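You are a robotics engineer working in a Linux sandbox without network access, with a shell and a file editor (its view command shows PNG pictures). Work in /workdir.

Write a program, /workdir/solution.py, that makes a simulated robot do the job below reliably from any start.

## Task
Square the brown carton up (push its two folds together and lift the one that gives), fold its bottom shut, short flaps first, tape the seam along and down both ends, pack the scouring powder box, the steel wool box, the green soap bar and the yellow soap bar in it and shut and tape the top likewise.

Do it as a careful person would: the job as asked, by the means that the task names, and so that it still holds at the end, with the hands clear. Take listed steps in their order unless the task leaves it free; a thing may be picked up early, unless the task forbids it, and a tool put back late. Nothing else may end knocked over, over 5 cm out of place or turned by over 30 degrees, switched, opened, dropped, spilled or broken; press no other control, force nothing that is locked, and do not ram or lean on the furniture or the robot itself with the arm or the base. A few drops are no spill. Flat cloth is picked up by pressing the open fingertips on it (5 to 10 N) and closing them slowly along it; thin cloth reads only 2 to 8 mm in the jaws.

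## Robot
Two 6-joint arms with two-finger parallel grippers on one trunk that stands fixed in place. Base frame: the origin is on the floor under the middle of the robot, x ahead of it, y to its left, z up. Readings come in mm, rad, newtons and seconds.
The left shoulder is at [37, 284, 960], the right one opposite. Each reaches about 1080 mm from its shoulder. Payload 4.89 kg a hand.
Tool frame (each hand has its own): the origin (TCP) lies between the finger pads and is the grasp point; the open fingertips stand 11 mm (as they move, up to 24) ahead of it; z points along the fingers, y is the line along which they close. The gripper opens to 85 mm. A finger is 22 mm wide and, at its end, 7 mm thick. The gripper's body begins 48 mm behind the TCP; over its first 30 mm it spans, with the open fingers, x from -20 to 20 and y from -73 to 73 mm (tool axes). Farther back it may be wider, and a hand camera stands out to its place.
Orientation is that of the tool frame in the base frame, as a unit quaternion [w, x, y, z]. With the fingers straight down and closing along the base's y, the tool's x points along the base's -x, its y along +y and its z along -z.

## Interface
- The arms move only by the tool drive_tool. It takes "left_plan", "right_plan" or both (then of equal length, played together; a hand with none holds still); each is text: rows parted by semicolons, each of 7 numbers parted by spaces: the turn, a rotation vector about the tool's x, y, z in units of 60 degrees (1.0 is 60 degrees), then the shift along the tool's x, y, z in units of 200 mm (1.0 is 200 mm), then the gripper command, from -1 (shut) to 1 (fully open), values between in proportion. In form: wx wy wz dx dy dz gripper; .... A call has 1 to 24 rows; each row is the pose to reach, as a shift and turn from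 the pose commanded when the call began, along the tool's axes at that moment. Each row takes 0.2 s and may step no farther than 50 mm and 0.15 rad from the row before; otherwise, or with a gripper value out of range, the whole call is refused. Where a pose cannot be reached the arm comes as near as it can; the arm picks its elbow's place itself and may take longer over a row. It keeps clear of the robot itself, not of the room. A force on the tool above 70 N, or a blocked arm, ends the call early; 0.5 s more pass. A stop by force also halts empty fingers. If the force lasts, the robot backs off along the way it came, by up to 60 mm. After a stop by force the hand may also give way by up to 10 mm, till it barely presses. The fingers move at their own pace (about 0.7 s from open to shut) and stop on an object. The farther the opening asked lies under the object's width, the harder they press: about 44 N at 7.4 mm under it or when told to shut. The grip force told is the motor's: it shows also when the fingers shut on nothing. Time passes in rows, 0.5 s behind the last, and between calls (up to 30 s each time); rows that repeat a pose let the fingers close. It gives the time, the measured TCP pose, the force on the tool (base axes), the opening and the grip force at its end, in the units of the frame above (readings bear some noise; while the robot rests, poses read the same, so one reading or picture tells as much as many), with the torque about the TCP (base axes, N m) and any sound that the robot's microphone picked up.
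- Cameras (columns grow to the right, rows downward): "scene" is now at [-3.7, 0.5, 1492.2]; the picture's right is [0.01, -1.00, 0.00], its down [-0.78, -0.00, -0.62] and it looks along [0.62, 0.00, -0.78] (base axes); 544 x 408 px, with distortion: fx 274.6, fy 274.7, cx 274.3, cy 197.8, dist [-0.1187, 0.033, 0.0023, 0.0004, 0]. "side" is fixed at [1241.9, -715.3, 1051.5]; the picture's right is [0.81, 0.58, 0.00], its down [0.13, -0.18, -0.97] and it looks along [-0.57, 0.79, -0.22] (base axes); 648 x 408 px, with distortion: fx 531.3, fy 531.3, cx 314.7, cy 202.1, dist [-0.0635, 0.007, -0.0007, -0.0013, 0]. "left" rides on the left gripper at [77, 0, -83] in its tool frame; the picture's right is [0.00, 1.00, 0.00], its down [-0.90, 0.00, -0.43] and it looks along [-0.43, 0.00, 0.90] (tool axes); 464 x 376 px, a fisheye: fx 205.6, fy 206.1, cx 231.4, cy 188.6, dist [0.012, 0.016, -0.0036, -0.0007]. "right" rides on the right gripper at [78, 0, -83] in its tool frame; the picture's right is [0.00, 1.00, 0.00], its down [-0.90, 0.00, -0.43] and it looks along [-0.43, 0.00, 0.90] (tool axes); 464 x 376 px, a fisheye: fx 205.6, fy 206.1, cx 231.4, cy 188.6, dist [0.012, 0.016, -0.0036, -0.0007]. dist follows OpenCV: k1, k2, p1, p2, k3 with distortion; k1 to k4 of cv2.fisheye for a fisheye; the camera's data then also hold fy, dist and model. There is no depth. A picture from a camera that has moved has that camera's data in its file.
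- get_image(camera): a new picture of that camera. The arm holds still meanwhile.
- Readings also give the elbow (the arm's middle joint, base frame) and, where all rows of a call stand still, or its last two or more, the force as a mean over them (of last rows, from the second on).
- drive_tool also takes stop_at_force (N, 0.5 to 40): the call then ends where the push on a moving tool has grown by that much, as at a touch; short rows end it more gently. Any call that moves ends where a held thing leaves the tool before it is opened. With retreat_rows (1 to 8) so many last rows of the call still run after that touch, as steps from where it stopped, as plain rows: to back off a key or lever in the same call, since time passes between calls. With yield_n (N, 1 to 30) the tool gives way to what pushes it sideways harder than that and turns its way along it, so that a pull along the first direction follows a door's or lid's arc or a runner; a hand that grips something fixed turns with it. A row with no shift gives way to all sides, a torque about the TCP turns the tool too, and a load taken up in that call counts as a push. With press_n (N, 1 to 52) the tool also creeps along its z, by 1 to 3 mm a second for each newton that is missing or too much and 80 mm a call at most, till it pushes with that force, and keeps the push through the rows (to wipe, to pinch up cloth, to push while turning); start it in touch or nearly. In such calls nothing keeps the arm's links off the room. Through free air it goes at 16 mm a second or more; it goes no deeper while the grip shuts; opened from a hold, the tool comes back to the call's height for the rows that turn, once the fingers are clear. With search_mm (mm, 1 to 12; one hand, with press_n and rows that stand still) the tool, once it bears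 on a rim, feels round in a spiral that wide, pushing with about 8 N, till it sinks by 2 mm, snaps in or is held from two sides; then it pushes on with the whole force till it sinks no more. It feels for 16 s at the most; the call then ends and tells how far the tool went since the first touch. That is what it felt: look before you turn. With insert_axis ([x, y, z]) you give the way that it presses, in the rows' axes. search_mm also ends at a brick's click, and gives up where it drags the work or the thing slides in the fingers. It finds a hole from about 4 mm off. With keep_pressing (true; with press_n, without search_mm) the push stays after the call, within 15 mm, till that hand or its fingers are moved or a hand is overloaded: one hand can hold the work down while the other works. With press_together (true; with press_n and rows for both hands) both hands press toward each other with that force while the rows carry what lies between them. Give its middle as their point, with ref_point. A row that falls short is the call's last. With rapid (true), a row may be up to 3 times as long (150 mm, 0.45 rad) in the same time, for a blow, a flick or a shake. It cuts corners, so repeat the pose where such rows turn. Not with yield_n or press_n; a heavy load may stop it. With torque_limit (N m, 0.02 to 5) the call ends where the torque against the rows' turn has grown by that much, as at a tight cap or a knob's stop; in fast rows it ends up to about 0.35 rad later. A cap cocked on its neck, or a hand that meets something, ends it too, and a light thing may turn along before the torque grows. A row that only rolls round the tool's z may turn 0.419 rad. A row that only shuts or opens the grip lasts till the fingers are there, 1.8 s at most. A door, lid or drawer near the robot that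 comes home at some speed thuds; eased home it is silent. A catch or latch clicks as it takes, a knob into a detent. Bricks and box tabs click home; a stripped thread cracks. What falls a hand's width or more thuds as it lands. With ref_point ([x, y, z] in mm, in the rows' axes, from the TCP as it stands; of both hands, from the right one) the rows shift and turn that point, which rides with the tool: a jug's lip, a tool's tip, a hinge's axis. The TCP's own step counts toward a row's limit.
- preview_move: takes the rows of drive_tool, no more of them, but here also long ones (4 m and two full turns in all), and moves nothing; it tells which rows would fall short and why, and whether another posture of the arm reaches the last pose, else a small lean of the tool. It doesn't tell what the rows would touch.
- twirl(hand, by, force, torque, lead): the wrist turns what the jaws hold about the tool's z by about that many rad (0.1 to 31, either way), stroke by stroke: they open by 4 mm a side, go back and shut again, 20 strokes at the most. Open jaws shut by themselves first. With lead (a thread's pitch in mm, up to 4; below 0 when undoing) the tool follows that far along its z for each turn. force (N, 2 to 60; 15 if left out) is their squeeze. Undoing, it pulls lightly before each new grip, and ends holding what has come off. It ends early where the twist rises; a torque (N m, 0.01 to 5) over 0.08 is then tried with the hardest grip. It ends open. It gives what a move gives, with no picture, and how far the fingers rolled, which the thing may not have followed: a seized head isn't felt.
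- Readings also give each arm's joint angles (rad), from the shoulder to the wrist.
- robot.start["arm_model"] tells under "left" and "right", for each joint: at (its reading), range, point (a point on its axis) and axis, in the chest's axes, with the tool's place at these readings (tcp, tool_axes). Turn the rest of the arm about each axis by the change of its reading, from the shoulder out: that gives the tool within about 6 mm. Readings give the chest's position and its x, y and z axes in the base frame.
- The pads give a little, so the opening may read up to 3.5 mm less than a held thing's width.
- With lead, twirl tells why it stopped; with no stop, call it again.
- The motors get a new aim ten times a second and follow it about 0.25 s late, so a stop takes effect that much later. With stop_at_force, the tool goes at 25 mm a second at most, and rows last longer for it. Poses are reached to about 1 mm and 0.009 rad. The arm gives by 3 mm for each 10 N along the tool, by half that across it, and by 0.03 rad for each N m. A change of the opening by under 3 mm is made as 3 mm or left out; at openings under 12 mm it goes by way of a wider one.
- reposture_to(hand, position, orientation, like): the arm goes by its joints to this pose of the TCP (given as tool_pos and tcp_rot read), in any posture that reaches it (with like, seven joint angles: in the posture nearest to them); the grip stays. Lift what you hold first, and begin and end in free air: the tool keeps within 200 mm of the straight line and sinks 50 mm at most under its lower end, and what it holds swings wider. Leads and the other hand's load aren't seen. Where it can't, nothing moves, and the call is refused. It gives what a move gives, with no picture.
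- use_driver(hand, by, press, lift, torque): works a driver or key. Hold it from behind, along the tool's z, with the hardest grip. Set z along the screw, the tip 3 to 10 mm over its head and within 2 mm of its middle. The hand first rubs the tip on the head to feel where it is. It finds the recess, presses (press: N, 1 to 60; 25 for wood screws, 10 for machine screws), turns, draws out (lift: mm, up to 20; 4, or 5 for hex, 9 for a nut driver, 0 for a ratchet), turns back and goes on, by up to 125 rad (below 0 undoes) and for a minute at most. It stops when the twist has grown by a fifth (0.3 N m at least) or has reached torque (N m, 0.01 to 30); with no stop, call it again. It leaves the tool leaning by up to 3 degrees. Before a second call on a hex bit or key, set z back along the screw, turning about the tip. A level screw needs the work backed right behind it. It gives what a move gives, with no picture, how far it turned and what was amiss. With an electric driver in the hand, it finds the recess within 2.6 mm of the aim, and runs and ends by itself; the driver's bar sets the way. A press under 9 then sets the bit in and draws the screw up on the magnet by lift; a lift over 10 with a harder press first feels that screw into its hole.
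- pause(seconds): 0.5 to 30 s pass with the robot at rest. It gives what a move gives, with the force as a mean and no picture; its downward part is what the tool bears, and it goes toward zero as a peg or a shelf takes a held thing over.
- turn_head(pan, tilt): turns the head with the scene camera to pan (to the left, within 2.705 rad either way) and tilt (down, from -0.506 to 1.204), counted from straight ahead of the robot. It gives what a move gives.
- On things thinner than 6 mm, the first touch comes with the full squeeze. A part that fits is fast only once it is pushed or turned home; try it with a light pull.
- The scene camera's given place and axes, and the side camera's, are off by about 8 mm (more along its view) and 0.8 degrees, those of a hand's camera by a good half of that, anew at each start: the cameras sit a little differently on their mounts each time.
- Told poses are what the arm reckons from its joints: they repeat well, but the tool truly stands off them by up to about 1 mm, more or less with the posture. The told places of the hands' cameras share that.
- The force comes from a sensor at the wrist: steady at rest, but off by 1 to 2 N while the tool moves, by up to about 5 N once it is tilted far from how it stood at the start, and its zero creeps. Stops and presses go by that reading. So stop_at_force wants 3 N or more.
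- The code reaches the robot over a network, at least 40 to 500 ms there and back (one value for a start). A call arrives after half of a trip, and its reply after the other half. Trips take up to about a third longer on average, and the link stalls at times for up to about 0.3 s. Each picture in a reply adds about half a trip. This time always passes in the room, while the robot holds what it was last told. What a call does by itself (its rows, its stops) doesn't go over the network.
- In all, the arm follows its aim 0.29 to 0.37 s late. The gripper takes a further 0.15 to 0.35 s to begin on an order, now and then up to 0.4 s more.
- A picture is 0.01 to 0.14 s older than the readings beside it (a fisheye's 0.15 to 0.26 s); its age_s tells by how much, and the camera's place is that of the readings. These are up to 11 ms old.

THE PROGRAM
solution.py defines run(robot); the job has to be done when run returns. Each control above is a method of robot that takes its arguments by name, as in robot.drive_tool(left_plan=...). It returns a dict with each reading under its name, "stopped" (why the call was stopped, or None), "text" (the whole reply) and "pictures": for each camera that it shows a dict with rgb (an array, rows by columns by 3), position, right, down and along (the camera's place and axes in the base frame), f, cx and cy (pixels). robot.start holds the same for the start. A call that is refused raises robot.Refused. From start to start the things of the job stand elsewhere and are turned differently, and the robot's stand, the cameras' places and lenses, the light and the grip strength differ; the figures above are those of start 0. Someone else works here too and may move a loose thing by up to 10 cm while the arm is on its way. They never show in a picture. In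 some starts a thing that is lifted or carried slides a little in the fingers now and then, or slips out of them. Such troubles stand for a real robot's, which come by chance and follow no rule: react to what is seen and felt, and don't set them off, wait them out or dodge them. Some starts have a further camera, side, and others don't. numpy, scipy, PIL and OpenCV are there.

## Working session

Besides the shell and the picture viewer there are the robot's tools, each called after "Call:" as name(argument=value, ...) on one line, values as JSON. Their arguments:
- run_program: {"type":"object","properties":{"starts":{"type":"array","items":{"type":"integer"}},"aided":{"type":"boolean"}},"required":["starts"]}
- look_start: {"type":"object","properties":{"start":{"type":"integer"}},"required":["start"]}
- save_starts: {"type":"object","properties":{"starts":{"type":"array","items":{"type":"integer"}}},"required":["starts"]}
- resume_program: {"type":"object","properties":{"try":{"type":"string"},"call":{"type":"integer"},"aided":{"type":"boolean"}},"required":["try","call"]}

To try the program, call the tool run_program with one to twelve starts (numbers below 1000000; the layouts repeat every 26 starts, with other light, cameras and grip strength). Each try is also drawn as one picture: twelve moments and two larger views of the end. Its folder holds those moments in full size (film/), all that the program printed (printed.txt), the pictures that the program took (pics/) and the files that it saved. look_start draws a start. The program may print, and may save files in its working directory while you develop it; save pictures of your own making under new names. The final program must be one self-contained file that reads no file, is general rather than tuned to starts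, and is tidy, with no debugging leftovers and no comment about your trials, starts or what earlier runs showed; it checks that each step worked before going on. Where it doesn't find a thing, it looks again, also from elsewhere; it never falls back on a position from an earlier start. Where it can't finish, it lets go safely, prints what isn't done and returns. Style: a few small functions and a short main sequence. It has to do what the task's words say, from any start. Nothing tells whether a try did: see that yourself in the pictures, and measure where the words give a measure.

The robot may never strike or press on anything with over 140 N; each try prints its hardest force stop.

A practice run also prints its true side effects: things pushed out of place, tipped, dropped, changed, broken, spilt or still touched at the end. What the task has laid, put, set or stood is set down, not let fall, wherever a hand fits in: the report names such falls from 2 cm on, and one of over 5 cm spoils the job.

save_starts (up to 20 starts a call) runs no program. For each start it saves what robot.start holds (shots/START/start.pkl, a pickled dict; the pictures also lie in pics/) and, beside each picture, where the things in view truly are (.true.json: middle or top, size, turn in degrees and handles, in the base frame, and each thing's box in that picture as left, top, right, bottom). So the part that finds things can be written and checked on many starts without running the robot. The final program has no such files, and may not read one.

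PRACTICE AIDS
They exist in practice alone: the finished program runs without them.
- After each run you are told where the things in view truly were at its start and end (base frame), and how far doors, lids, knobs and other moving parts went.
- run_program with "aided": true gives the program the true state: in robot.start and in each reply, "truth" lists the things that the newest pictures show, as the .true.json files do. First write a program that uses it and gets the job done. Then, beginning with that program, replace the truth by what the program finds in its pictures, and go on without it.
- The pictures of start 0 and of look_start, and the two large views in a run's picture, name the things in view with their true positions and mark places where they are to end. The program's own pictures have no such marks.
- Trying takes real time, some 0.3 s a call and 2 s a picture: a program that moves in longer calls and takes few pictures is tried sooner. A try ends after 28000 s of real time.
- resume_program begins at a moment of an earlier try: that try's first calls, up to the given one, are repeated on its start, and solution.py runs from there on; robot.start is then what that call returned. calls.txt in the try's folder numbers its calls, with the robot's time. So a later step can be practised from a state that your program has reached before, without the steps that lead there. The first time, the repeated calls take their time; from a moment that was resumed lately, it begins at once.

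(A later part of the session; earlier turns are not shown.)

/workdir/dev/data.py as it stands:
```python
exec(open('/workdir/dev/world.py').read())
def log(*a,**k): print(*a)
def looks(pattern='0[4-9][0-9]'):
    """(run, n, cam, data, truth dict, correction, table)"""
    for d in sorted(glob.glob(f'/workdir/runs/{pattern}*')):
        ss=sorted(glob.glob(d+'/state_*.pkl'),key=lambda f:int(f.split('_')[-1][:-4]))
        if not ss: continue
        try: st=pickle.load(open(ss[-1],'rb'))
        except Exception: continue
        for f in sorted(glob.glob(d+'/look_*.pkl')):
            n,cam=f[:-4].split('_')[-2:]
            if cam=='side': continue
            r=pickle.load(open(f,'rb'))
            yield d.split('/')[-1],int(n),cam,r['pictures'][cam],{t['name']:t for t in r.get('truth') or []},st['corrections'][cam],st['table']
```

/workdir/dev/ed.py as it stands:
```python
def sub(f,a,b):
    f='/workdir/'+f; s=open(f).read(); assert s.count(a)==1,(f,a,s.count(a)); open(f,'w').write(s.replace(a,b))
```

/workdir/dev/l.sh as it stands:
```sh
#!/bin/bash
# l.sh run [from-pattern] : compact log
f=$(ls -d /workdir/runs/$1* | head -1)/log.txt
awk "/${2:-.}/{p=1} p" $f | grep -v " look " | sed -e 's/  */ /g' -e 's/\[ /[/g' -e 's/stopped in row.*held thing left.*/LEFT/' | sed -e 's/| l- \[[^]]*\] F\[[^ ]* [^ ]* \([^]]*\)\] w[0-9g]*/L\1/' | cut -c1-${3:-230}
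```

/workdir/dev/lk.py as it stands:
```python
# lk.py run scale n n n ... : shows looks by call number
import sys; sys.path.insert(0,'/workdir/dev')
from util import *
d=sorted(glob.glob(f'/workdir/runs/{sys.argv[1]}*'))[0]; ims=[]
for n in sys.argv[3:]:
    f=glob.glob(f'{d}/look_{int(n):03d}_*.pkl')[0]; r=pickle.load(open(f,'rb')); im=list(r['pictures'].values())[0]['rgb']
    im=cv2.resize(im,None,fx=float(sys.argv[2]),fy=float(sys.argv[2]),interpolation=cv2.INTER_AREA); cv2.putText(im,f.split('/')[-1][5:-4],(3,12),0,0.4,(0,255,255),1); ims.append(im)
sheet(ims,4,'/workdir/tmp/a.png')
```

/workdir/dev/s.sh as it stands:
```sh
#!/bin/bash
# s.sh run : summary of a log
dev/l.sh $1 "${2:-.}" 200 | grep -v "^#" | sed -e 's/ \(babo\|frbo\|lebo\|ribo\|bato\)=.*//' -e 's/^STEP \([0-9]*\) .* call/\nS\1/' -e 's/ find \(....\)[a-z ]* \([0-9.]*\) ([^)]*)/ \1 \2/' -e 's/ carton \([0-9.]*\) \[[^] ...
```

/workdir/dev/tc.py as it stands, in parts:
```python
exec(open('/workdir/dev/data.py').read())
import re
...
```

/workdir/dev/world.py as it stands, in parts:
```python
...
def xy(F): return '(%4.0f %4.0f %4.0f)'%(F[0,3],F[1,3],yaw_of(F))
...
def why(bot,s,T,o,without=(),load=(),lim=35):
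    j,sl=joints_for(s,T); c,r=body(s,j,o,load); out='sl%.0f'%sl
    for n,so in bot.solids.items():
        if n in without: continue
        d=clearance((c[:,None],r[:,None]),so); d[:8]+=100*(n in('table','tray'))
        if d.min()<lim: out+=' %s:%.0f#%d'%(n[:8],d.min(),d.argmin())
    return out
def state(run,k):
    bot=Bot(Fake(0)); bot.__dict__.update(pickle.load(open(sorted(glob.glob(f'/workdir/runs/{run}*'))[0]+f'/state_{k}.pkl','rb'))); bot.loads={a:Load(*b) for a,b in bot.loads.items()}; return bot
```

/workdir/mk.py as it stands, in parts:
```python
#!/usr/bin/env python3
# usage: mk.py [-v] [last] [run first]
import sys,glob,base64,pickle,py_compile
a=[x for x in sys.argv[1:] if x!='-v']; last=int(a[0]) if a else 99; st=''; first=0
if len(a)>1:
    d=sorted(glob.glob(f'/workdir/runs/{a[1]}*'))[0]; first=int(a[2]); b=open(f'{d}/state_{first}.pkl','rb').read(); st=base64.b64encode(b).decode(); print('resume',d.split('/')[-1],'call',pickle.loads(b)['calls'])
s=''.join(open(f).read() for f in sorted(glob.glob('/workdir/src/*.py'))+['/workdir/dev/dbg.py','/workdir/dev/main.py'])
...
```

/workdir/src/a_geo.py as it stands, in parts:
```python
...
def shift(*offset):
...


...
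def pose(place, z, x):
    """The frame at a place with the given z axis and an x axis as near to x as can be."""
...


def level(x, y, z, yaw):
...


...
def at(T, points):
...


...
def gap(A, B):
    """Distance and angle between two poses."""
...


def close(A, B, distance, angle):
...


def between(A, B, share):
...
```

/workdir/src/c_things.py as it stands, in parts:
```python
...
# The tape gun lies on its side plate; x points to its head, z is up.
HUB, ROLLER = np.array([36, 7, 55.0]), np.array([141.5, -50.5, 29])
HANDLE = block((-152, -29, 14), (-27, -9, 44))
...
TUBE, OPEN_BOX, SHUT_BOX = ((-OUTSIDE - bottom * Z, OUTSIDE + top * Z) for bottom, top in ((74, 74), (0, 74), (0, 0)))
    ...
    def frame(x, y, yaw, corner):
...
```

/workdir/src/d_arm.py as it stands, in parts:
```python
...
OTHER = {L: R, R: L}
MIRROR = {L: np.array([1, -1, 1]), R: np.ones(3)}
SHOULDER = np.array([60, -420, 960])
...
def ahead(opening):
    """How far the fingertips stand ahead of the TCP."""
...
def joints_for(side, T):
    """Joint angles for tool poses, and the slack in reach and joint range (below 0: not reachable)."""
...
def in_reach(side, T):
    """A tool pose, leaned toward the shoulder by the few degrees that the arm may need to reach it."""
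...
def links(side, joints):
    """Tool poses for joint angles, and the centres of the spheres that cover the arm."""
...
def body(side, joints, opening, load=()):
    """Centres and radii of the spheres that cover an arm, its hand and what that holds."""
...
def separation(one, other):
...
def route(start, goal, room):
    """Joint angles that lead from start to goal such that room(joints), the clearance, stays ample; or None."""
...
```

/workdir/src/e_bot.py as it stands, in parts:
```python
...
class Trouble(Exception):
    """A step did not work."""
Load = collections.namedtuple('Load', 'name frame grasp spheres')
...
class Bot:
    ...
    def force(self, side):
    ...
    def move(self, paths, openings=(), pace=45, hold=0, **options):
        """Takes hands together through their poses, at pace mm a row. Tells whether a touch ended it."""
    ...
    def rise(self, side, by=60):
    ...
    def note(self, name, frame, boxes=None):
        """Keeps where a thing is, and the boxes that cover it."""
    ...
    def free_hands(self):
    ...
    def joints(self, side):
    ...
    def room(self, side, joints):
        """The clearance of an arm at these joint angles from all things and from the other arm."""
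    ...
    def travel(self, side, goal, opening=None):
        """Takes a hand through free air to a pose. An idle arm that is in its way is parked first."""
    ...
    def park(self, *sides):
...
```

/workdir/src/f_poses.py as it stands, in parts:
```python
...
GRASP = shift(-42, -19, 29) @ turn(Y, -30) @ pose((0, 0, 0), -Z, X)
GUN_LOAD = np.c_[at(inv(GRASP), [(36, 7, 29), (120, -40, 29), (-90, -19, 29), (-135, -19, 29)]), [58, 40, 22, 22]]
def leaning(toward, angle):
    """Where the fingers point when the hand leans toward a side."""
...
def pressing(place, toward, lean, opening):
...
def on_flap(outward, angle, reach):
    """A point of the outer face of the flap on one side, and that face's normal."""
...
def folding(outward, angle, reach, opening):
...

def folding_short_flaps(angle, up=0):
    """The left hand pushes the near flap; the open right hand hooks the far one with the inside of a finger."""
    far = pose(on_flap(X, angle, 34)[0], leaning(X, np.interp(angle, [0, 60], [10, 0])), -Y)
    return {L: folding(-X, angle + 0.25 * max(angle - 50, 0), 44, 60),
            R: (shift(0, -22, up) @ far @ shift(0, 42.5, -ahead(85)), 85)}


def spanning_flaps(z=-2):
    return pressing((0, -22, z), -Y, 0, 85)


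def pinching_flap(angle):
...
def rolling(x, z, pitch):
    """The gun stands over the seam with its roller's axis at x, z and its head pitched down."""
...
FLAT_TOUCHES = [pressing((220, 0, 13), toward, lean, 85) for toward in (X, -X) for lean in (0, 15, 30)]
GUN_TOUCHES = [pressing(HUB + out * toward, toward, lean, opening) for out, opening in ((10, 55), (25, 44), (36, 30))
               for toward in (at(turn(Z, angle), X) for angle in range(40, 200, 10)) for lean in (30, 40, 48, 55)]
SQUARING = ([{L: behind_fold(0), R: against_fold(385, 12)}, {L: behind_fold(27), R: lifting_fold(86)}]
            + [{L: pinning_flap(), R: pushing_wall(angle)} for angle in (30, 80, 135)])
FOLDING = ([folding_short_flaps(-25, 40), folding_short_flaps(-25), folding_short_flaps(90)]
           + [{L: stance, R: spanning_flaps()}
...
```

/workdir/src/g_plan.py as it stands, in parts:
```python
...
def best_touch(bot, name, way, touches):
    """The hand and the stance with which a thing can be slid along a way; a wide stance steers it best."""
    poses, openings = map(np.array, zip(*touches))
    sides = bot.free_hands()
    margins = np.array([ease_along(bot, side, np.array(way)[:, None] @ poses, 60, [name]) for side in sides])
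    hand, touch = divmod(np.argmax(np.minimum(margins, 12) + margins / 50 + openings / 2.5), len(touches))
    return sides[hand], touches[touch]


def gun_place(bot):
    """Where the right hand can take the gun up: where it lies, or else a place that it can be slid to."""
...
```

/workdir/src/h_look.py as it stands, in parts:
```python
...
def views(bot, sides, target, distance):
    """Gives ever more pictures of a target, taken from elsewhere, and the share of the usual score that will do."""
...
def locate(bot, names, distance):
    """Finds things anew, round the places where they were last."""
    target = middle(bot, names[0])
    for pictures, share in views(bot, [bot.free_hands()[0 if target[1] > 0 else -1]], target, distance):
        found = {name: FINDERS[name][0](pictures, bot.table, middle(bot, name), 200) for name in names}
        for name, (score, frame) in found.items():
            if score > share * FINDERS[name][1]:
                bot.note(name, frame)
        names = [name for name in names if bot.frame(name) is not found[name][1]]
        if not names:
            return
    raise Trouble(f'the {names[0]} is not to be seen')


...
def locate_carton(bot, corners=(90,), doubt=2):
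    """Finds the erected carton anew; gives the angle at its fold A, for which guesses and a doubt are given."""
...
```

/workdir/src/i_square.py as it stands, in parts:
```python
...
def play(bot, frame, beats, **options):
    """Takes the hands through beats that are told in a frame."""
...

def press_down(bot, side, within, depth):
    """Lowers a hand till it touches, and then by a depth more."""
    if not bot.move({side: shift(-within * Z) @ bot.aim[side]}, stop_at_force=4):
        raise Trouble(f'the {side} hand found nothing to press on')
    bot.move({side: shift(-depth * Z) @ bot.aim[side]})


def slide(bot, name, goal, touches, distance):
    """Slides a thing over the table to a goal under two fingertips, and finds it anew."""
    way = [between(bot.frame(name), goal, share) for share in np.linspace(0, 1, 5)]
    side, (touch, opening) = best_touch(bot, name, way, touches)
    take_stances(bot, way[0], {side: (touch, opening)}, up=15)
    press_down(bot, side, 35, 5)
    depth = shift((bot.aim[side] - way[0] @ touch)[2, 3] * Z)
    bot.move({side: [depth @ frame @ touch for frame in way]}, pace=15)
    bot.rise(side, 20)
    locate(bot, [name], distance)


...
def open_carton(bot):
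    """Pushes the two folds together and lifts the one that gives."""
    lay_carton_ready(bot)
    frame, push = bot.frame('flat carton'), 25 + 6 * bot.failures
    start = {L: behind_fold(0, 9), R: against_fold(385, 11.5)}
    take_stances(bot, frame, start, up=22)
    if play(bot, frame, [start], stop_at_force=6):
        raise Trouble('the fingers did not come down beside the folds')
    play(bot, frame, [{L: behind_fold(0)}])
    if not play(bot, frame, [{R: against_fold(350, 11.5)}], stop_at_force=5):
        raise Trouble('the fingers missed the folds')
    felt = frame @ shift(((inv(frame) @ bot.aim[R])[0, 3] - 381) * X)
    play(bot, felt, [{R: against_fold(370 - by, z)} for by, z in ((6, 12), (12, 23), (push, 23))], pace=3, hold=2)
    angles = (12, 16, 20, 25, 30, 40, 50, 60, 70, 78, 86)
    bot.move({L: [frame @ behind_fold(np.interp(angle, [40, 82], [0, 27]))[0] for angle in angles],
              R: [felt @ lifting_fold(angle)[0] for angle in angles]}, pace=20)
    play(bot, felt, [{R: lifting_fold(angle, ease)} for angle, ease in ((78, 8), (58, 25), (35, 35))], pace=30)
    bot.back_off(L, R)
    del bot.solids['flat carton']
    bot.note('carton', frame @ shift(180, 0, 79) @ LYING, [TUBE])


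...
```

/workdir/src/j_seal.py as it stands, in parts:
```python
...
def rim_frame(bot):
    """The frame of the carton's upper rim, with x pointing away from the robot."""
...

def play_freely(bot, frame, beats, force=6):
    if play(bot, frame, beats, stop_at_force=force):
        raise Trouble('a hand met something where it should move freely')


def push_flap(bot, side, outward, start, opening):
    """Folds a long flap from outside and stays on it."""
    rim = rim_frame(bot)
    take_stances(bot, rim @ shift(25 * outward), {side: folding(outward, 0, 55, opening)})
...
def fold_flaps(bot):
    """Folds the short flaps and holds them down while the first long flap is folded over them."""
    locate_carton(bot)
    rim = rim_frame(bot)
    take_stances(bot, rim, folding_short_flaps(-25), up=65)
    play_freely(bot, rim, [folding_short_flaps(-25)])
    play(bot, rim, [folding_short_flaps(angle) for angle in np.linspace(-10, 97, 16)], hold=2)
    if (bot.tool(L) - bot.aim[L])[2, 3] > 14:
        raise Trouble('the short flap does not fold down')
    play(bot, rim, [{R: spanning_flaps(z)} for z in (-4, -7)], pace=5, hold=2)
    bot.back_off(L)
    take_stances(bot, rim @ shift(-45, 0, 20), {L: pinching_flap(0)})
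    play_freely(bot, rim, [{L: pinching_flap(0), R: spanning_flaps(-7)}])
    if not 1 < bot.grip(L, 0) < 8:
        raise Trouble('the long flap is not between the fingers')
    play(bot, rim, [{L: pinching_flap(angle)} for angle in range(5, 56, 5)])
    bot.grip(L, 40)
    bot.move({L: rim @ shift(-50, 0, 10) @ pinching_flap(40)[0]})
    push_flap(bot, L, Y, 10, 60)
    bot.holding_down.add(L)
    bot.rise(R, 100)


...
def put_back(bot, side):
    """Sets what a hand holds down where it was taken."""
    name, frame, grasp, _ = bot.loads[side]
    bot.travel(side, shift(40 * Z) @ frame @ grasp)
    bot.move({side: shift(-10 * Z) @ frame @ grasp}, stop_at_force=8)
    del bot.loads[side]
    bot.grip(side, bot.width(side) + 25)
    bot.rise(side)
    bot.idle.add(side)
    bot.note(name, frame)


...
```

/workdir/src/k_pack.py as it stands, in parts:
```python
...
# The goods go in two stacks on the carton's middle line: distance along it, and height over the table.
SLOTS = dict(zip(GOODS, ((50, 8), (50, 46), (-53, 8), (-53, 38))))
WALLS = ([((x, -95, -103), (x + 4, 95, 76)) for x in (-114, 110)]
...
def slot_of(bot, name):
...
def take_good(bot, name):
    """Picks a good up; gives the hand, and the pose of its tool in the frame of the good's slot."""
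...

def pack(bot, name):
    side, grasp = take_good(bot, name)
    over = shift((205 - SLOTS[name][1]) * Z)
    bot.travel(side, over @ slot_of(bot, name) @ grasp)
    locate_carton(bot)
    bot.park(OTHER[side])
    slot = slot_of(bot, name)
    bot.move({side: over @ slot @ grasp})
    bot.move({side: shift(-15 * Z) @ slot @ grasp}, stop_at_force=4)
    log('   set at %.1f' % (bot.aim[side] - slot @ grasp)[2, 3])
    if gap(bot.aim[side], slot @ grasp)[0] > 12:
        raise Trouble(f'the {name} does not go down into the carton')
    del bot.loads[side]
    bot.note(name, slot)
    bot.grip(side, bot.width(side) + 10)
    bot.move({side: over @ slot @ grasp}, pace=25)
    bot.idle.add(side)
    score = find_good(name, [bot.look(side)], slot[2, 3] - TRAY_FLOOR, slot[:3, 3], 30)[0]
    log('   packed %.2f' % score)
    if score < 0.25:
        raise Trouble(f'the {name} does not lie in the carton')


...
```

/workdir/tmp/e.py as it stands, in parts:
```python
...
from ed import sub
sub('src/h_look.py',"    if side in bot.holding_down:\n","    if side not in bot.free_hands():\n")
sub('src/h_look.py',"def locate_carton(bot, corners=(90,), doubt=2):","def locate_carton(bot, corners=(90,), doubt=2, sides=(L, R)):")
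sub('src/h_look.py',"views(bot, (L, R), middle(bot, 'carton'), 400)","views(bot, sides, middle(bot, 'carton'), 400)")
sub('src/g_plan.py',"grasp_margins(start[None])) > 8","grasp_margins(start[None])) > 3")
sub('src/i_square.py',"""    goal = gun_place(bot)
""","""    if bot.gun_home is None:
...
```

```bash
cd /workdir && cat > /tmp/p.py <<'EOF'
exec(open('/workdir/dev/ed.py').read())
sub('src/c_things.py','[36, 7, 55.0]','[36, 7, 53.5]')
sub('src/f_poses.py','''GUN_TOUCHES = [pressing(HUB + out * toward, toward, lean, opening) for out, opening in ((10, 55), (25, 44), (36, 30))
''','''GUN_TOUCHES = [pressing(HUB + out * toward, toward, lean, opening)
               for out, opening in ((10, 55), (18, 46), (23, 38), (27, 32), (31, 26))
''')
sub('src/g_plan.py','''    hand, touch = divmod(np.argmax(np.minimum(margins, 12) + margins / 50 + openings / 2.5), len(touches))
''','''    merits = np.interp(margins, [-300, -2, 12, 100], [-900, 0, 4, 6]) + openings
    hand, touch = divmod(merits.argmax(), len(touches))
''')
sub('src/h_look.py','''    for pictures, share in views(bot, [bot.free_hands()[0 if target[1] > 0 else -1]], target, distance):
''','''    side = min(bot.free_hands(), key=lambda s: norm(bot.aim[s][:3, 3] - target) + norm(SHOULDER * MIRROR[s] - target))
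    for pictures, share in views(bot, [side], target, distance):
''')
sub('src/i_square.py','''    bot.rise(side, 20)
''','''    bot.rise(side, 20)
    bot.idle.add(side)
''')
sub('src/j_seal.py','''def play_freely(bot, frame, beats, force=6):
    if play(bot, frame, beats, stop_at_force=force):
        raise Trouble('a hand met something where it should move freely')


''','')
sub('src/i_square.py','''def press_down(''','''def play_freely(bot, frame, beats, force=6):
    """The same where the hands are to meet nothing that resists with a force."""
    play(bot, frame, beats, stop_at_force=force)
    if not all(close(bot.aim[side], frame @ T, 4, 10) for side, (T, _) in beats[-1].items()):
        raise Trouble('a hand met something where it should move freely')


def press_down(''')
sub('src/i_square.py','''    if play(bot, frame, [start], stop_at_force=6):
        raise Trouble('the fingers did not come down beside the folds')
''','''    play_freely(bot, frame, [start])
''')
sub('src/f_poses.py','''def folding_short_flaps(angle, up=0):''','''def folding_short_flaps(angle, up=0):''')
s=open('/workdir/src/f_poses.py').read()
sub('src/f_poses.py',s[s.index('def folding_short_flaps'):s.index('def spanning_flaps')],'''def hooking_flap(angle, reach):
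    """The open hand hooks the far short flap with the inside of a finger."""
    T = pose(on_flap(X, angle, reach)[0], leaning(X, np.interp(angle, [0, 60], [10, 0])), -Y)
    return shift(-22 * Y) @ T @ shift(0, 42.5, -ahead(85)), 85


def folding_short_flaps(angle):
    return {L: folding(-X, angle + 0.1 * max(angle - 50, 0), 49, 60), R: hooking_flap(angle, 34)}


''')
sub('src/f_poses.py','''FOLDING = ([folding_short_flaps(-25, 40), folding_short_flaps(-25), folding_short_flaps(90)]''',
'''FOLDING = ([{**folding_short_flaps(-25), R: hooking_flap(-10, 70)}, folding_short_flaps(-25), folding_short_flaps(90)]''')
sub('src/j_seal.py','''    play(bot, rim, [{R: spanning_flaps(z)} for z in (-4, -7)], pace=5, hold=2)
''','''    play(bot, rim, [{R: stance} for stance in (hooking_flap(68, 34), hooking_flap(68, 63), spanning_flaps(-7))], pace=6)
''')
sub('src/j_seal.py','''    play(bot, rim, [{L: pinching_flap(angle)} for angle in range(5, 56, 5)])
''','''    play_freely(bot, rim, [{L: pinching_flap(angle)} for angle in range(5, 56, 5)], force=25)
''')
s=open('/workdir/src/k_pack.py').read()
sub('src/k_pack.py',s[s.index('def pack('):s.index("    del bot.loads[side]")],'''def lower_good(bot, side, name, grasp):
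    """Lowers a good into its slot, a little farther along where it meets an edge; gives where it came to rest."""
    slot = slot_of(bot, name)
    for outward in (0, 7, -7, 14):
        place = slot @ shift(np.sign(SLOTS[name][0]) * outward * X)
        bot.move({side: shift(((bot.aim[side] - place @ grasp)[2, 3] + 5) * Z) @ place @ grasp})
        bot.move({side: shift(-15 * Z) @ place @ grasp}, stop_at_force=4)
        log('   set at %.1f' % (bot.aim[side] - place @ grasp)[2, 3])
        if close(bot.aim[side], place @ grasp, 12, 10):
            return place
        bot.rise(side, 5)
    raise Trouble(f'the {name} does not go down into the carton')


def pack(bot, name):
    side, grasp = take_good(bot, name)
    over = shift((205 - SLOTS[name][1]) * Z)
    bot.travel(side, over @ slot_of(bot, name) @ grasp)
    locate_carton(bot)
    bot.park(OTHER[side])
    slot = lower_good(bot, side, name, grasp)
''')
sub('src/k_pack.py','((50, 8), (50, 46), (-53, 8), (-53, 38))','((50, 8), (50, 46), (-55, 8), (-55, 38))')
EOF
python3 /tmp/p.py && cat > /tmp/t.py <<'EOF'
exec(open('/workdir/dev/data.py').read())
for run,g0 in (('054_start6',(1112,10,80.5)),('054_start6',(1117,9,81)),('054_start6',(1122,9,81))):
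    bot=state(run,2); bot.note('gun',level(*g0[:2],bot.table,g0[2])); print(run, xy(bot.frame('gun')))
    for it in range(4):
        g=gun_place(bot)
        way=[between(bot.frame('gun'),g,s) for s in np.linspace(0,1,5)]
        side,(t,o)=best_touch(bot,'gun',way,GUN_TOUCHES)
        if close(g,bot.frame('gun'),10,5): break
        print(' ->',xy(g),side,o,why(bot,side,way[0]@t,o,['gun']),'|',why(bot,side,way[-1]@t,o,['gun']),'| grasp',why(bot,R,g@GRASP,50,['gun']))
        bot.note('gun',g)
bot=state('054_start37',6); rim=rim_frame(bot)
for st in (hooking_flap(68,34),hooking_flap(68,63),spanning_flaps(-7)):
    a=body(R,joints_for(R,rim@st[0])[0],85); b=body(L,joints_for(L,rim@folding_short_flaps(97)[L][0])[0],60); print(st[0][:3,3],separation(a,b))
EOF
python3 /tmp/t.py
```

```text
054_start6 (1112   10   80)
 -> (1077   16   80) left 32 sl3 table:31#16 leaflet:20#28 | sl37 table:31#16 leaflet:18#28 | grasp sl-122 flat car:31#5
 -> (1008   -8   72) left 55 sl10 leaflet:32#28 | sl66 leaflet:32#28 flat car:34#16 | grasp sl-27
054_start6 (1117    9   81)
 -> (1082   14   81) left 26 sl2 table:32#16 leaflet:22#28 | sl36 table:32#16 leaflet:21#28 | grasp sl-128 flat car:30#5
 -> (1015 -127   62) left 55 sl12 table:29#16 leaflet:21#28 | sl10 table:29#16 flat car:17#16 | grasp sl15 flat car:34#7
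054_start6 (1122    9   81)
 -> (1087   14   81) left 26 sl-3 table:32#16 leaflet:22#28 | sl31 table:32#16 leaflet:20#28 | grasp sl-133 flat car:30#5
 -> (1016 -128   62) left 55 sl7 table:29#16 leaflet:20#28 | sl9 table:29#16 flat car:17#16 | grasp sl16 flat car:34#7
[ 38.72 -22.    21.59] 43.90789755736042
[ 11.84 -22.    32.45] 20.761012814196604
[  0. -22.   4.] 5.67897455542694
```

```bash
cd /workdir && ./mk.py
```

```text
(no output)
```

Call:
run_program(starts=[6,37,41,47], aided=true)

```text
start 6: the program ran to its end; ended at 1327 s after 476 calls; force stops 0; side effects: none; picture: runs/055_start6/film.png
truly, at the start (base frame, mm): brown carton middle [711.0, -17.0, 743.0], turned -1.0 degrees; scouring powder box middle [423.0, 109.0, 765.0], turned -4.0 degrees; brown carton inside top [710.0, -62.0, 820.0], turned -1.0 degrees; steel wool box middle [523.0, 104.0, 764.0], turned 0.0 degrees; green soap bar middle [417.0, -15.0, 761.0], turned -1.0 degrees; yellow soap bar middle [517.0, -20.0, 761.0], turned -6.0 degrees; brown carton left bottom flap middle [674.0, -101.0, 750.0], turned to 0.0 degrees (shut 90.0, open 0.0); brown carton front bottom flap middle [709.0, -106.0, 743.0], turned to 0.0 degrees (shut 90.0, open 0.0); checked towel middle [542.0, 427.0, 767.0], its own corners [[455.0, 474.0, 743.0], [550.0, 416.0, 742.0], [641.0, 377.0, 743.0], [522.0, 514.0, 743.0]], 23% lying open; carton leaflet middle [904.0, 352.0, 874.0], turned -7.0 degrees; brown carton left top flap middle [678.0, 69.0, 750.0], turned to 0.0 degrees (shut 90.0, open 0.0); brown carton front top flap middle [713.0, 72.0, 743.0], turned to 0.0 degrees (shut 90.0, open 0.0); brown carton back bottom flap middle [859.0, -109.0, 753.0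], turned to 0.0 degrees (shut 90.0, open 0.0); brown carton left wall middle [676.0, -16.0, 750.0], turned to 2.0 degrees (shut 90.0, open 0.0); brown carton right bottom flap middle [894.0, -106.0, 746.0], turned to -0.0 degrees (shut 90.0, open 0.0); blue tray middle [470.0, 44.0, 748.0], turned -3.0 degrees
truly, at the end (base frame, mm): brown carton middle [722.0, -125.0, 794.0], turned 152.0 degrees; scouring powder box middle [799.0, -82.0, 768.0], turned -120.0 degrees; brown carton inside top [758.0, -58.0, 749.0], turned 152.0 degrees; steel wool box middle [798.0, -81.0, 805.0], turned 60.0 degrees; green soap bar middle [720.0, -34.0, 764.0], turned -120.0 degrees; yellow soap bar middle [715.0, -29.0, 794.0], turned -122.0 degrees; red tape gun middle [1109.0, -21.0, 771.0], turned 59.0 degrees; brown carton back wall middle [789.0, 12.0, 794.0], turned to 92.2 degrees (shut 90.0, open 0.0); brown carton left top flap middle [820.0, -93.0, 841.0], turned to 89.9 degrees (shut 90.0, open 0.0); brown carton back top flap middle [771.0, -21.0, 845.0], turned to 90.2 degrees (shut 90.0, open 0.0); brown carton left wall middle [854.0, -109.0, 794.0], turned to 87.8 degrees (shut 90.0, open 0.0); carton leaflet middle [904.0, 352.0, 874.0], turned -7.0 degrees; brown carton left bottom flap middle [820.0, -93.0, 747.0], turned to 89.7 degrees (shut 90.0, open 0.0); brown carton back bottom flap middle [771.0, -21.0, 743.0], turned to 90.0 degrees (shut 90.0, open 0.0); brown carton front top flap middle [740.0, -92.0, 845.0], turned to 90.2 degrees (shut 90.0, open 0.0); brown carton right top flap middle [691.0, -21.0, 841.0], turned to 89.9 degrees (shut 90.0, open 0.0)
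truly, parts that move: brown carton left bottom flap turns from 90 (shut) to 0 (open) degrees: 0 at the start, 0 to 97.5 on the way, 89.7 at the end; brown carton front bottom flap turns from 90 (shut) to 0 (open) degrees: 0 at the start, 0 to 90.3 on the way, 90 at the end; brown carton left top flap turns from 90 (shut) to 0 (open) degrees: 0 at the start, 0 to 92.2 on the way, 89.9 at the end; brown carton front top flap turns from 90 (shut) to 0 (open) degrees: 0 at the start, 0 to 90.3 on the way, 90.2 at the end; brown carton back bottom flap turns from 90 (shut) to 0 (open) degrees: 0 at the start, -0.1 to 90.3 on the way, 90 at the end; brown carton left wall turns from 90 (shut) to 0 (open) degrees: 2 at the start, 2 to 135 on the way, 87.8 at the end; brown carton right bottom flap turns from 90 (shut) to 0 (open) degrees: -0 at the start, -0 to 92.2 on the way, 89.7 at the end; brown carton back top flap turns from 90 (shut) to 0 (open) degrees: 0 at the start, -1.1 to 90.4 on the way, 90.2 at the end
   RETRY 460 return_gun the tape gun is not back in its place
   RETRY 472 return_gun there is no free way for the left arm
   RETRY 474 return_gun there is no free way for the left arm
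   RETRY 476 return_gun there is no free way for the left arm
FAILED step 20 slide the tape gun back call 476 there is no free way for the left arm bot.travel(side, shift(up * Z) @ frame @ T, opening)

start 37: the program ran to its end; ended at 1057 s after 415 calls; force stops 0; side effects: none; picture: runs/055_start37/film.png
truly, at the start (base frame, mm): brown carton middle [717.0, 66.0, 746.0], turned 2.0 degrees; scouring powder box middle [410.0, 181.0, 767.0], turned -5.0 degrees; brown carton inside top [718.0, 21.0, 822.0], turned 2.0 degrees; steel wool box middle [510.0, 174.0, 766.0], turned -1.0 degrees; green soap bar middle [401.0, 58.0, 763.0], turned -2.0 degrees; yellow soap bar middle [501.0, 51.0, 763.0], turned -7.0 degrees; blue tray middle [456.0, 116.0, 750.0], turned -4.0 degrees; brown carton left bottom flap middle [684.0, -20.0, 752.0], turned to 0.0 degrees (shut 90.0, open 0.0); checked towel middle [505.0, 469.0, 769.0], its own corners [[415.0, 510.0, 745.0], [514.0, 459.0, 745.0], [606.0, 426.0, 745.0], [479.0, 554.0, 745.0]], 23% lying open; brown carton left top flap middle [680.0, 150.0, 752.0], turned to 0.0 degrees (shut 90.0, open 0.0); brown carton front bottom flap middle [720.0, -23.0, 746.0], turned to 0.0 degrees (shut 90.0, open 0.0); brown carton front top flap middle [715.0, 154.0, 746.0], turned to 0.0 degrees (shut 90.0, open 0.0); brown carton left wall middle [682.0, 65.0, 752.0], turned to 2.0 degrees (shut 90.0, open 0.0)
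truly, at the end (base frame, mm): brown carton middle [680.0, -32.0, 796.0], turned 154.0 degrees; scouring powder box middle [756.0, 12.0, 770.0], turned -117.0 degrees; brown carton inside top [714.0, 37.0, 752.0], turned 154.0 degrees; steel wool box middle [761.0, 18.0, 807.0], turned 64.0 degrees; green soap bar middle [670.0, 56.0, 766.0], turned -117.0 degrees; yellow soap bar middle [670.0, 56.0, 796.0], turned -117.0 degrees; checked towel middle [505.0, 469.0, 769.0], its own corners [[415.0, 510.0, 745.0], [514.0, 459.0, 745.0], [606.0, 426.0, 745.0], [479.0, 554.0, 745.0]], 23% lying open; blue tray middle [456.0, 116.0, 750.0], turned -4.0 degrees; brown carton right top flap middle [648.0, 70.0, 843.0], turned to 90.0 degrees (shut 90.0, open 0.0); brown carton right wall middle [614.0, 87.0, 796.0], turned to 89.7 degrees (shut 90.0, open 0.0)
truly, parts that move: brown carton left bottom flap turns from 90 (shut) to 0 (open) degrees: 0 at the start, 0 to 97.2 on the way, 89.7 at the end; brown carton left top flap turns from 90 (shut) to 0 (open) degrees: 0 at the start, 0 to 91.9 on the way, 90 at the end; brown carton front bottom flap turns from 90 (shut) to 0 (open) degrees: 0 at the start, 0 to 90.3 on the way, 90 at the end; brown carton front top flap turns from 90 (shut) to 0 (open) degrees: 0 at the start, -0.8 to 90.3 on the way, 90.2 at the end; brown carton left wall turns from 90 (shut) to 0 (open) degrees: 2 at the start, 2 to 135 on the way, 89.7 at the end; brown carton back wall turns from 90 (shut) to 0 (open) degrees: 178 at the start, 45 to 178 on the way, 90.3 at the end; brown carton back top flap turns from 90 (shut) to 0 (open) degrees: 0 at the start, -0.6 to 90.4 on the way, 90.3 at the end; brown carton back bottom flap turns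 from 90 (shut) to 0 (open) degrees: 0 at the start, 0 to 90.4 on the way, 90 at the end
ALL DONE t=1057

start 41: the program ran to its end; ended at 951 s after 351 calls; force stops 0; side effects: none; picture: runs/055_start41/film.png
truly, at the start (base frame, mm): brown carton middle [702.0, 122.0, 742.0], turned -15.0 degrees; scouring powder box middle [377.0, 217.0, 763.0], turned -2.0 degrees; brown carton inside top [690.0, 79.0, 818.0], turned -15.0 degrees; steel wool box middle [477.0, 215.0, 762.0], turned 2.0 degrees; green soap bar middle [375.0, 93.0, 759.0], turned 1.0 degrees; yellow soap bar middle [475.0, 91.0, 759.0], turned -4.0 degrees; carton leaflet middle [818.0, 488.0, 873.0], turned 7.0 degrees; brown carton left bottom flap middle [646.0, 49.0, 748.0], turned to 0.0 degrees (shut 90.0, open 0.0); checked towel middle [440.0, 513.0, 765.0], its own corners [[345.0, 542.0, 741.0], [450.0, 503.0, 741.0], [546.0, 483.0, 741.0], [403.0, 594.0, 741.0]], 23% lying open; brown carton front bottom flap middle [679.0, 36.0, 742.0], turned to 0.0 degrees (shut 90.0, open 0.0); brown carton left wall middle [668.0, 131.0, 748.0], turned to 2.0 degrees (shut 90.0, open 0.0); brown carton left top flap middle [690.0, 213.0, 748.0], turned to 0.0 degrees (shut 90.0, open 0.0); blue tray middle [426.0, 154.0, 746.0], turned -1.0 degrees; brown carton back bottom flap middle [824.0, -3.0, 751.0], turned to 0.0 degrees (shut 90.0, open 0.0); brown carton front top flap middle [725.0, 207.0, 742.0], turned to 0.0 degrees (shut 90.0, open 0.0); brown carton right bottom flap middle [859.0, -9.0, 744.0], turned to -0.0 degrees (shut 90.0, open 0.0)
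truly, at the end (base frame, mm): brown carton middle [719.0, 159.0, 792.0], turned -28.0 degrees; scouring powder box middle [725.0, 68.0, 766.0], turned -120.0 degrees; brown carton inside top [683.0, 91.0, 748.0], turned -28.0 degrees; steel wool box middle [742.0, 63.0, 803.0], turned 61.0 degrees; green soap bar middle [375.0, 93.0, 759.0], turned 1.0 degrees; yellow soap bar middle [475.0, 91.0, 759.0], turned -4.0 degrees; blue tray middle [426.0, 154.0, 746.0], turned -1.0 degrees; brown carton left top flap middle [587.0, 142.0, 877.0], turned to 0.1 degrees (shut 90.0, open 0.0); brown carton left wall middle [587.0, 142.0, 792.0], turned to 87.5 degrees (shut 90.0, open 0.0); brown carton left bottom flap middle [621.0, 125.0, 746.0], turned to 89.8 degrees (shut 90.0, open 0.0); brown carton back top flap middle [654.0, 21.0, 881.0], turned to 1.1 degrees (shut 90.0, open 0.0); brown carton back wall middle [653.0, 20.0, 792.0], turned to 92.5 degrees (shut 90.0, open 0.0); brown carton back bottom flap middle [671.0, 54.0, 742.0], turned to 90.1 degrees (shut 90.0, open 0.0); brown carton front bottom flap middle [701.0, 125.0, 742.0], turned to 90.1 degrees (shut 90.0, open 0.0); brown carton front top flap middle [719.0, 159.0, 881.0], turned to 1.0 degrees (shut 90.0, open 0.0); checked towel middle [440.0, 513.0, 765.0], its own corners [[345.0, 542.0, 741.0], [450.0, 503.0, 741.0], [546.0, 483.0, 741.0], [403.0, 594.0, 741.0]], 23% lying open
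truly, parts that move: brown carton left bottom flap turns from 90 (shut) to 0 (open) degrees: 0 at the start, 0 to 99.7 on the way, 89.8 at the end; brown carton front bottom flap turns from 90 (shut) to 0 (open) degrees: 0 at the start, 0 to 90.3 on the way, 90.1 at the end; brown carton left wall turns from 90 (shut) to 0 (open) degrees: 2 at the start, 2 to 135 on the way, 87.5 at the end; brown carton left top flap turns from 90 (shut) to 0 (open) degrees: 0 at the start, 0 to 0.1 on the way, 0.1 at the end; brown carton back bottom flap turns from 90 (shut) to 0 (open) degrees: 0 at the start, -0.2 to 90.4 on the way, 90.1 at the end; brown carton front top flap turns from 90 (shut) to 0 (open) degrees: 0 at the start, 0 to 3.2 on the way, 1 at the end; brown carton right bottom flap turns from 90 (shut) to 0 (open) degrees: -0 at the start, -0.1 to 93.4 on the way, 89.8 at the end; brown carton back top flap turns from 90 (shut) to 0 (open) degrees: 0 at the start, -1.1 to 1.6 on the way, 1.1 at the end
   RETRY 251 pack the scouring powder box slipped out of the hand
   RETRY 323 pack the green soap bar does not go down into the carton
   RETRY 337 pack the green soap bar is no longer where it was
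   RETRY 344 pack the green soap bar is no longer where it was
   RETRY 351 pack the green soap bar is no longer where it was
FAILED step 13 pack the green soap bar call 351 the green soap bar is no longer where it was confirm(bot, name, side)

start 47: the program ran to its end; ended at 508 s after 186 calls; force stops 0; side effects: carton back bottom is still touched; carton front bottom is still touched; picture: runs/055_start47/film.png
truly, at the start (base frame, mm): brown carton middle [708.0, -122.0, 749.0], turned 12.0 degrees; scouring powder box middle [395.0, 44.0, 770.0], turned -12.0 degrees; brown carton inside top [718.0, -166.0, 825.0], turned 12.0 degrees; steel wool box middle [493.0, 24.0, 769.0], turned -8.0 degrees; green soap bar middle [370.0, -78.0, 766.0], turned -9.0 degrees; yellow soap bar middle [468.0, -98.0, 766.0], turned -14.0 degrees; checked towel middle [521.0, 357.0, 772.0], its own corners [[433.0, 403.0, 748.0], [529.0, 346.0, 748.0], [620.0, 309.0, 748.0], [499.0, 444.0, 748.0]], 23% lying open; brown carton left top flap middle [656.0, -47.0, 755.0], turned to 0.0 degrees (shut 90.0, open 0.0); carton leaflet middle [875.0, 276.0, 880.0], turned -5.0 degrees; brown carton front top flap middle [689.0, -35.0, 749.0], turned to 0.0 degrees (shut 90.0, open 0.0); brown carton left bottom flap middle [692.0, -213.0, 755.0], turned to 0.0 degrees (shut 90.0, open 0.0); blue tray middle [432.0, -27.0, 753.0], turned -11.0 degrees; brown carton front bottom flap middle [728.0, -209.0, 749.0], turned to 0.0 degrees (shut 90.0, open 0.0); brown carton left wall middle [674.0, -130.0, 755.0], turned to 2.0 degrees (shut 90.0, open 0.0); brown carton back top flap middle [835.0, -3.0, 758.0], turned to 0.0 degrees (shut 90.0,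 open 0.0)
truly, at the end (base frame, mm): brown carton middle [656.0, -148.0, 873.0], turned -19.0 degrees; scouring powder box middle [395.0, 44.0, 770.0], turned -12.0 degrees; brown carton inside top [680.0, -76.0, 918.0], turned -19.0 degrees; steel wool box middle [493.0, 24.0, 769.0], turned -8.0 degrees; green soap bar middle [370.0, -78.0, 766.0], turned -9.0 degrees; yellow soap bar middle [468.0, -98.0, 766.0], turned -14.0 degrees; brown carton left bottom flap middle [612.0, -53.0, 920.0], turned to 90.0 degrees (shut 90.0, open 0.0); brown carton back bottom flap middle [695.0, -40.0, 924.0], turned to 90.3 degrees (shut 90.0, open 0.0); brown carton front bottom flap middle [668.0, -112.0, 924.0], turned to 90.3 degrees (shut 90.0, open 0.0); brown carton left wall middle [576.0, -40.0, 873.0], turned to 89.1 degrees (shut 90.0, open 0.0); brown carton back wall middle [707.0, -3.0, 873.0], turned to 90.9 degrees (shut 90.0, open 0.0); brown carton right bottom flap middle [752.0, -99.0, 920.0], turned to 90.0 degrees (shut 90.0, open 0.0); brown carton left top flap middle [576.0, -40.0, 788.0], turned to -0.1 degrees (shut 90.0, open 0.0); brown carton right wall middle [788.0, -112.0, 873.0], turned to 89.1 degrees (shut 90.0, open 0.0); brown carton front top flap middle [657.0, -146.0, 785.0], turned to 3.5 degrees (shut 90.0, open 0.0); brown carton back top flap middle [708.0, -2.0, 785.0], turned to -1.8 degrees (shut 90.0, open 0.0)
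truly, parts that move: brown carton left top flap turns from 90 (shut) to 0 (open) degrees: 0 at the start, -0.1 to 0 on the way, -0.1 at the end; brown carton front top flap turns from 90 (shut) to 0 (open) degrees: 0 at the start, 0 to 5.1 on the way, 3.5 at the end; brown carton left bottom flap turns from 90 (shut) to 0 (open) degrees: 0 at the start, 0 to 97 on the way, 90 at the end; brown carton front bottom flap turns from 90 (shut) to 0 (open) degrees: 0 at the start, 0 to 90.3 on the way, 90.3 at the end; brown carton left wall turns from 90 (shut) to 0 (open) degrees: 2 at the start, 2 to 135 on the way, 89.1 at the end; brown carton back top flap turns from 90 (shut) to 0 (open) degrees: 0 at the start, -1.9 to 1.3 on the way, -1.8 at the end; brown carton back wall turns from 90 (shut) to 0 (open) degrees: 178 at the start, 45 to 178 on the way, 90.9 at the end; brown carton right wall turns from 90 (shut) to 0 (open) degrees: 2 at the start, 2 to 135 on the way, 89.1 at the end
   RETRY 157 tape_seam the tape gun is not to be seen in the hand
   RETRY 168 tape_seam the gun is not to be seen
   RETRY 177 tape_seam the gun is not to be seen
   RETRY 186 tape_seam the gun is not to be seen
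FAILED step 8 tape the bottom call 186 the gun is not to be seen locate(bot, ['gun'], 300)
```

```bash
cd /workdir; dev/l.sh 055_start47 "STEP 8" 150 | head -34; python3 dev/lk.py 055_start47 0.8 149 157 164 186
```

```text
STEP 8 tape the bottom call 135 t=399
#137 t=403 L11.5 | r5 [554 -165 1088] F[0.9 -0.8 0.8] w85 
 carton 0.61 [695. -82. 873.] corner 88.3 88.8 e [2. -3. 0.] babo=89 frbo=90 lebo=90 ribo=90
#139 t=410 L12.2 | r10 [908 -48 998] F[0.7 -1. 0.4] w85 
 find gun 0.70 (1006 -45 56.6) 
#141 t=416 L11.8 | r7 [1010 -35 833] F[1.5 0.1 1.4] w55 
#142 t=418 L7.6 | r1 [1010 -35 821] F[2. -0.1 1.8] w55 touch 
#143 t=419 | l1 [644 -57 941] F[-0.9 -1.2 17.1] w77g6 
#144 t=420 L16.7 | r1 [1010 -35 821] F[4. 0.1 9. ] w56 
#145 t=422 L16.7 | r9 [966 -140 821] F[3.4 3.3 8.4] w55 
#146 t=423 L16.9 | r1 [965 -142 837] F[1.9 -0.2 0.9] w55 
#147 t=426 L16.8 | r7 [911 -46 1001] F[0.7 -1. 0.7] w85 
 find gun 0.78 (962 -152 61.3) 
#149 t=432 L16.6 | r20 [959 -197 826] F[0.9 0.1 0.6] w50 
 find gun 0.72 (960 -152 61.7) e(-0 3 0.7)
#151 t=433 L16.5 | r1 [957 -197 821] F[1. 0. 0.9] w50 
#152 t=436 L16.  | r2 [957 -197 776] F[0.9 -0.2 0.6] w50 
#153 t=438 L16.5 | r3 [957 -197 777] F[2.2 0.2 2.3] w22g38 
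#154 t=440 L16.2 | r6 [957 -197 825] F[1.1 -0.1 -4. ] w22g38 
#155 t=441 | l3 [633 -58 942] F[6.2 -0.3 22. ] w78g9 
#156 t=449 L20.1 | r24 [876 -147 1063] F[4.6 -0.6 2.8] w22g31 
 in hand 0.05599184 [8.2 -0.1 -0.4]
 RETRY 157 tape_seam the tape gun is not to be seen in the hand
#158 t=451 L8.5 | r1 [874 -152 1065] F[1.7 0.3 1. ] w0g29 LEFT
#159 t=452 | l1 [632 -58 940] F[4.4 -0.1 20.1] w78g8 
#161 t=457 L19.4 | r8 [542 -163 1089] F[0.8 -0.7 0.3] w85 
 carton 0.59 [685. -78. 873.] corner 88.3 89.1 e [3. -2. 0.] babo=90 frbo=90 frto=4 lebo=90 ribo=90
#163 t=464 L19.6 | r10 [877 -61 983] F[0.2 -0.4 0.6] w85 
 find gun 0.00 (1036 -176 0.0) 
#165 t=467 L19.3 | r3 [877 -169 1024] F[1.1 0.7 0.4] w85 
 find gun 0.12 (1073 -171 133.2) 
#167 t=470 L18.9 | r3 [854 -82 1047] F[-0.2 -0.5 0.5] w85 
 find gun 0.14 (1075 -165 130.3) 
 RETRY 168 tape_seam the gun is not to be seenTraceback (most recent call last):
  File "/workdir/dev/lk.py", line 6, in <module>
    f=glob.glob(f'{d}/look_{int(n):03d}_*.pkl')[0]; r=pickle.load(open(f,'rb')); im=list(r['pictures'].values())[0]['rgb']
      ~~~~~~~~~~~~~~~~~~~~~~~~~~~~~~~~~~~~~~~~~^^^
IndexError: list index out of range
```

```bash
cd /workdir && python3 dev/lk.py 055_start47 0.8 150 157 162 164; cat > /tmp/t.py <<'EOF'
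exec(open('/workdir/dev/data.py').read())
r=pickle.load(open('runs/055_start47/look_157_right.pkl','rb')); print([t for t in r['truth'] if 'gun' in t['name']])
bot=state('055_start47',8); rim=rim_frame(bot); print(xy(rim),rim[2,3])
G=level(960,-152,bot.table,61.7); bot.aim[R]=shift(50*Z)@G@GRASP; del bot.solids['gun']; bot.loads[R]=Load('gun',G,GRASP,GUN_LOAD); bot.opening[R]=0
bot.note('carton',shift(np.array([695,-82,873])-bot.frame('carton')[:3,3])@bot.frame('carton'),[OPEN_BOX]); rim=rim_frame(bot)
goal=rim@rolling(150,-43,93)[0]; print(goal[:3,3],joints_for(R,goal),gap(goal,in_reach(R,goal)))
path=route(bot.joints(R),joints_for(R,goal)[0],lambda j:bot.room(R,j))
for j in path[::8]:
    T=links(R,j)[0]; print(T[:3,3].round(),at(inv(rim)@T@inv(GRASP),ROLLER).round(),why(bot,R,T,0,(),GUN_LOAD))
EOF
python3 /tmp/t.py
```

```text
[]
( 708  -86  -24) 923.8537335863557
[ 868.86 -161.23 1062.1 ] (array([-0.09,  0.68,  1.29,  2.45,  0.6 , -0.95]), np.float64(89.39106952275704)) (np.float64(0.0), np.float64(2.5284178816701974e-15))
[ 958. -198.  830.] [326. 185. -92.] sl75 table:25#19
[ 965. -202.  864.] [297. 189. -50.] sl77
[ 971. -205.  898.] [266. 185. -17.] sl79
[ 976. -209.  933.] [237. 173.   8.] sl81
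[ 979. -212.  967.] [213. 155.  25.] sl83
[ 979. -216. 1000.] [195. 132.  35.] sl86
[ 973. -220. 1018.] [177. 103.  30.] sl92
[ 966. -224. 1036.] [168.  72.  24.] sl98
[ 959. -228. 1053.] [167.  41.  17.] sl104
[ 951. -232. 1071.] [176.  12.  11.] sl111
[ 941. -233. 1085.] [188. -11.   6.] sl118
[ 927. -218. 1079.] [178. -12.  -7.] sl123
[ 913. -202. 1074.] [169. -12. -18.] sl114 carton:30#20
[ 898. -187. 1069.] [162. -10. -28.] sl106 carton:22#20
[ 883. -173. 1065.] [155.  -6. -37.] sl97 carton:14#20
```

View /workdir/tmp/a.png

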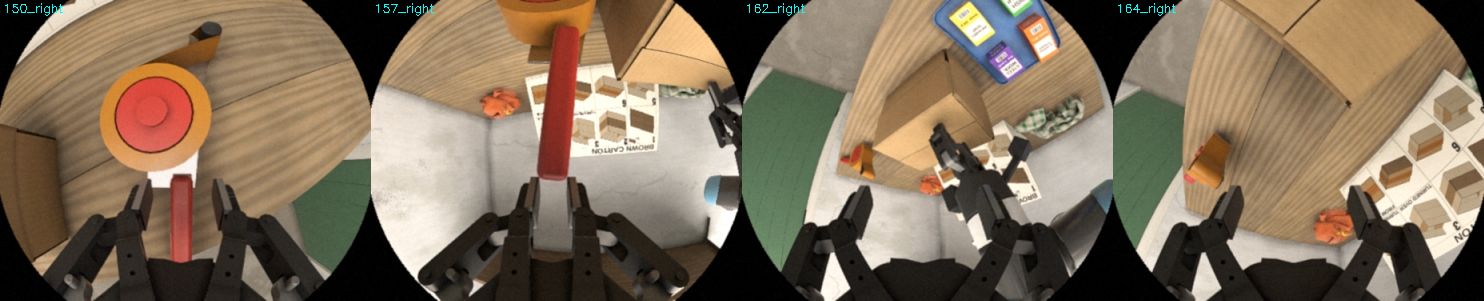

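```bash
cd /workdir && dev/l.sh 055_start41 "STEP 11" 150 | sed -n '9,24p'; echo ...; dev/s.sh 055_start41 "STEP 11" | cut -c1-1100; grep -h "held thing left" runs/055_start41/log.txt | cut -c1-250 | tail -2;  python3 dev/lk.py 055_start41 0.8 307 337 344
```

```text
#248 t=709 | r1 [378 215 822] F[0.5 0.2 1.1] w75 
#249 t=712 | r2 [378 215 776] F[0.1 0.3 1. ] w75 
#250 t=714 | r3 [378 215 776] F[0.9 1.1 1.1] w54g11 
#251 t=716 | r6 [378 216 826] F[0.8 0.2 0.4] w53 LEFT
 RETRY 251 pack the scouring powder box slipped out of the hand
#252 t=718 | l3 [440 330 1090] F[0.8 0.8 -3.3] w85 
#253 t=719 | l1 [429 337 1111] F[0.7 0.8 -3. ] w85 
#254 t=720 | l1 [429 338 1111] F[0.5 1. -2.9] w85 
#255 t=722 | r3 [378 216 826] F[1.1 0.2 0.4] w61 
#256 t=723 | r1 [378 209 850] F[0.8 0. 0.2] w61 
#257 t=724 | r3 [378 209 971] F[0.6 0.2 0.1] w61 
#258 t=729 | r17 [470 -420 1090] F[0.8 1.2 0.1] w61 
#259 t=731 | l5 [391 312 951] F[1. 1.2 -0.5] w85 
 find scouring powder box 0.69 (378 215 87.3) e(0 -2 -0.7)
 grasp right (0, 15, 180, 0) 9
#261 t=734 | l5 [440 330 1090] F[-0.1 1.8 -3.2] w85 
...
;S11 242 t=697; scou 0.79 e(1 -3 0.4); grasp right (0, 15, 180, 0) 9; scou 0.74 e(1 2 -0.1); grasp right (0, 15, 180, 0) 9; RETRY 251 pack the scouring powder box slipped out of the hand; scou 0.69 e(0 -2 -0.7); grasp right (0, 15, 180, 0) 9; scou 0.73 e(0 2 -0.3); grasp right (0, 15, 180, 0) 9; C0.72 87.2 87.5 e [-3 3 1]; set at -0.8; packed 0.73
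S12 277 t=777; stee 0.72 e(-0 -2 0.2); grasp left (0, 15, 0, 180) 11; stee 0.76 e(-0 -2 -0.4); grasp left (0, 15, 0, 180) 11; C0.61 91.3 87.5 e [8 0 1]; set at -2.4; packed 0.93
S13 296 t=824; gree 0.77 e(-1 -3 1.7); grasp right (18, 5, 0, 0) 6; gree 0.76 e(-0 -10 0.1); grasp right (18, 5, 0, 0) 5; C0.52 93.3 87.5 e [12 -8 1]; set at 36.3; set at 33.6; set at 32.7; set at 31.0; RETRY 323 pack the green soap bar does not go down into the carton; gree 0.67 e(3 6 -1.8); grasp right (18, 5, 0, 0) 4; gree 0.76 e(-1 -9 0.3); RETRY 337 pack the green soap bar is no longer where it was; gree 0.67 e(4 6 -1.7); grasp right (18, 5, 0, 0) 4; gree 0.76 e(-1 -10 0.5); RETRY 344 pack the green soap bar is no longer where it was; gree 0.67 e(3 7 -1.4); grasp right (18, 5, 0, 0) 4; gree 0.77 e(-1 -9 -0.1); RETRY 351 pack the green soap bar is no longer where it was;FAILED step 13 pack the green soap bar call 351 the green soap bar is no longer where it was confirm(bot, name, side);
#201 t=535 | l2 [741 174 978] F[ 1.8  1.4 -0.6] w60 stopped in row 2 (left hand): the held thing left the tool; the commanded pose is now the  
#251 t=716 | r6 [378 216 826] F[0.8 0.2 0.4] w53 stopped in row 6 (right hand): the held thing left the tool; the commanded pose is now the Traceback (most recent call last):
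  File "/workdir/dev/lk.py", line 6, in <module>
    f=glob.glob(f'{d}/look_{int(n):03d}_*.pkl')[0]; r=pickle.load(open(f,'rb')); im=list(r['pictures'].values())[0]['rgb']
      ~~~~~~~~~~~~~~~~~~~~~~~~~~~~~~~~~~~~~~~~~^^^
IndexError: list index out of range
```

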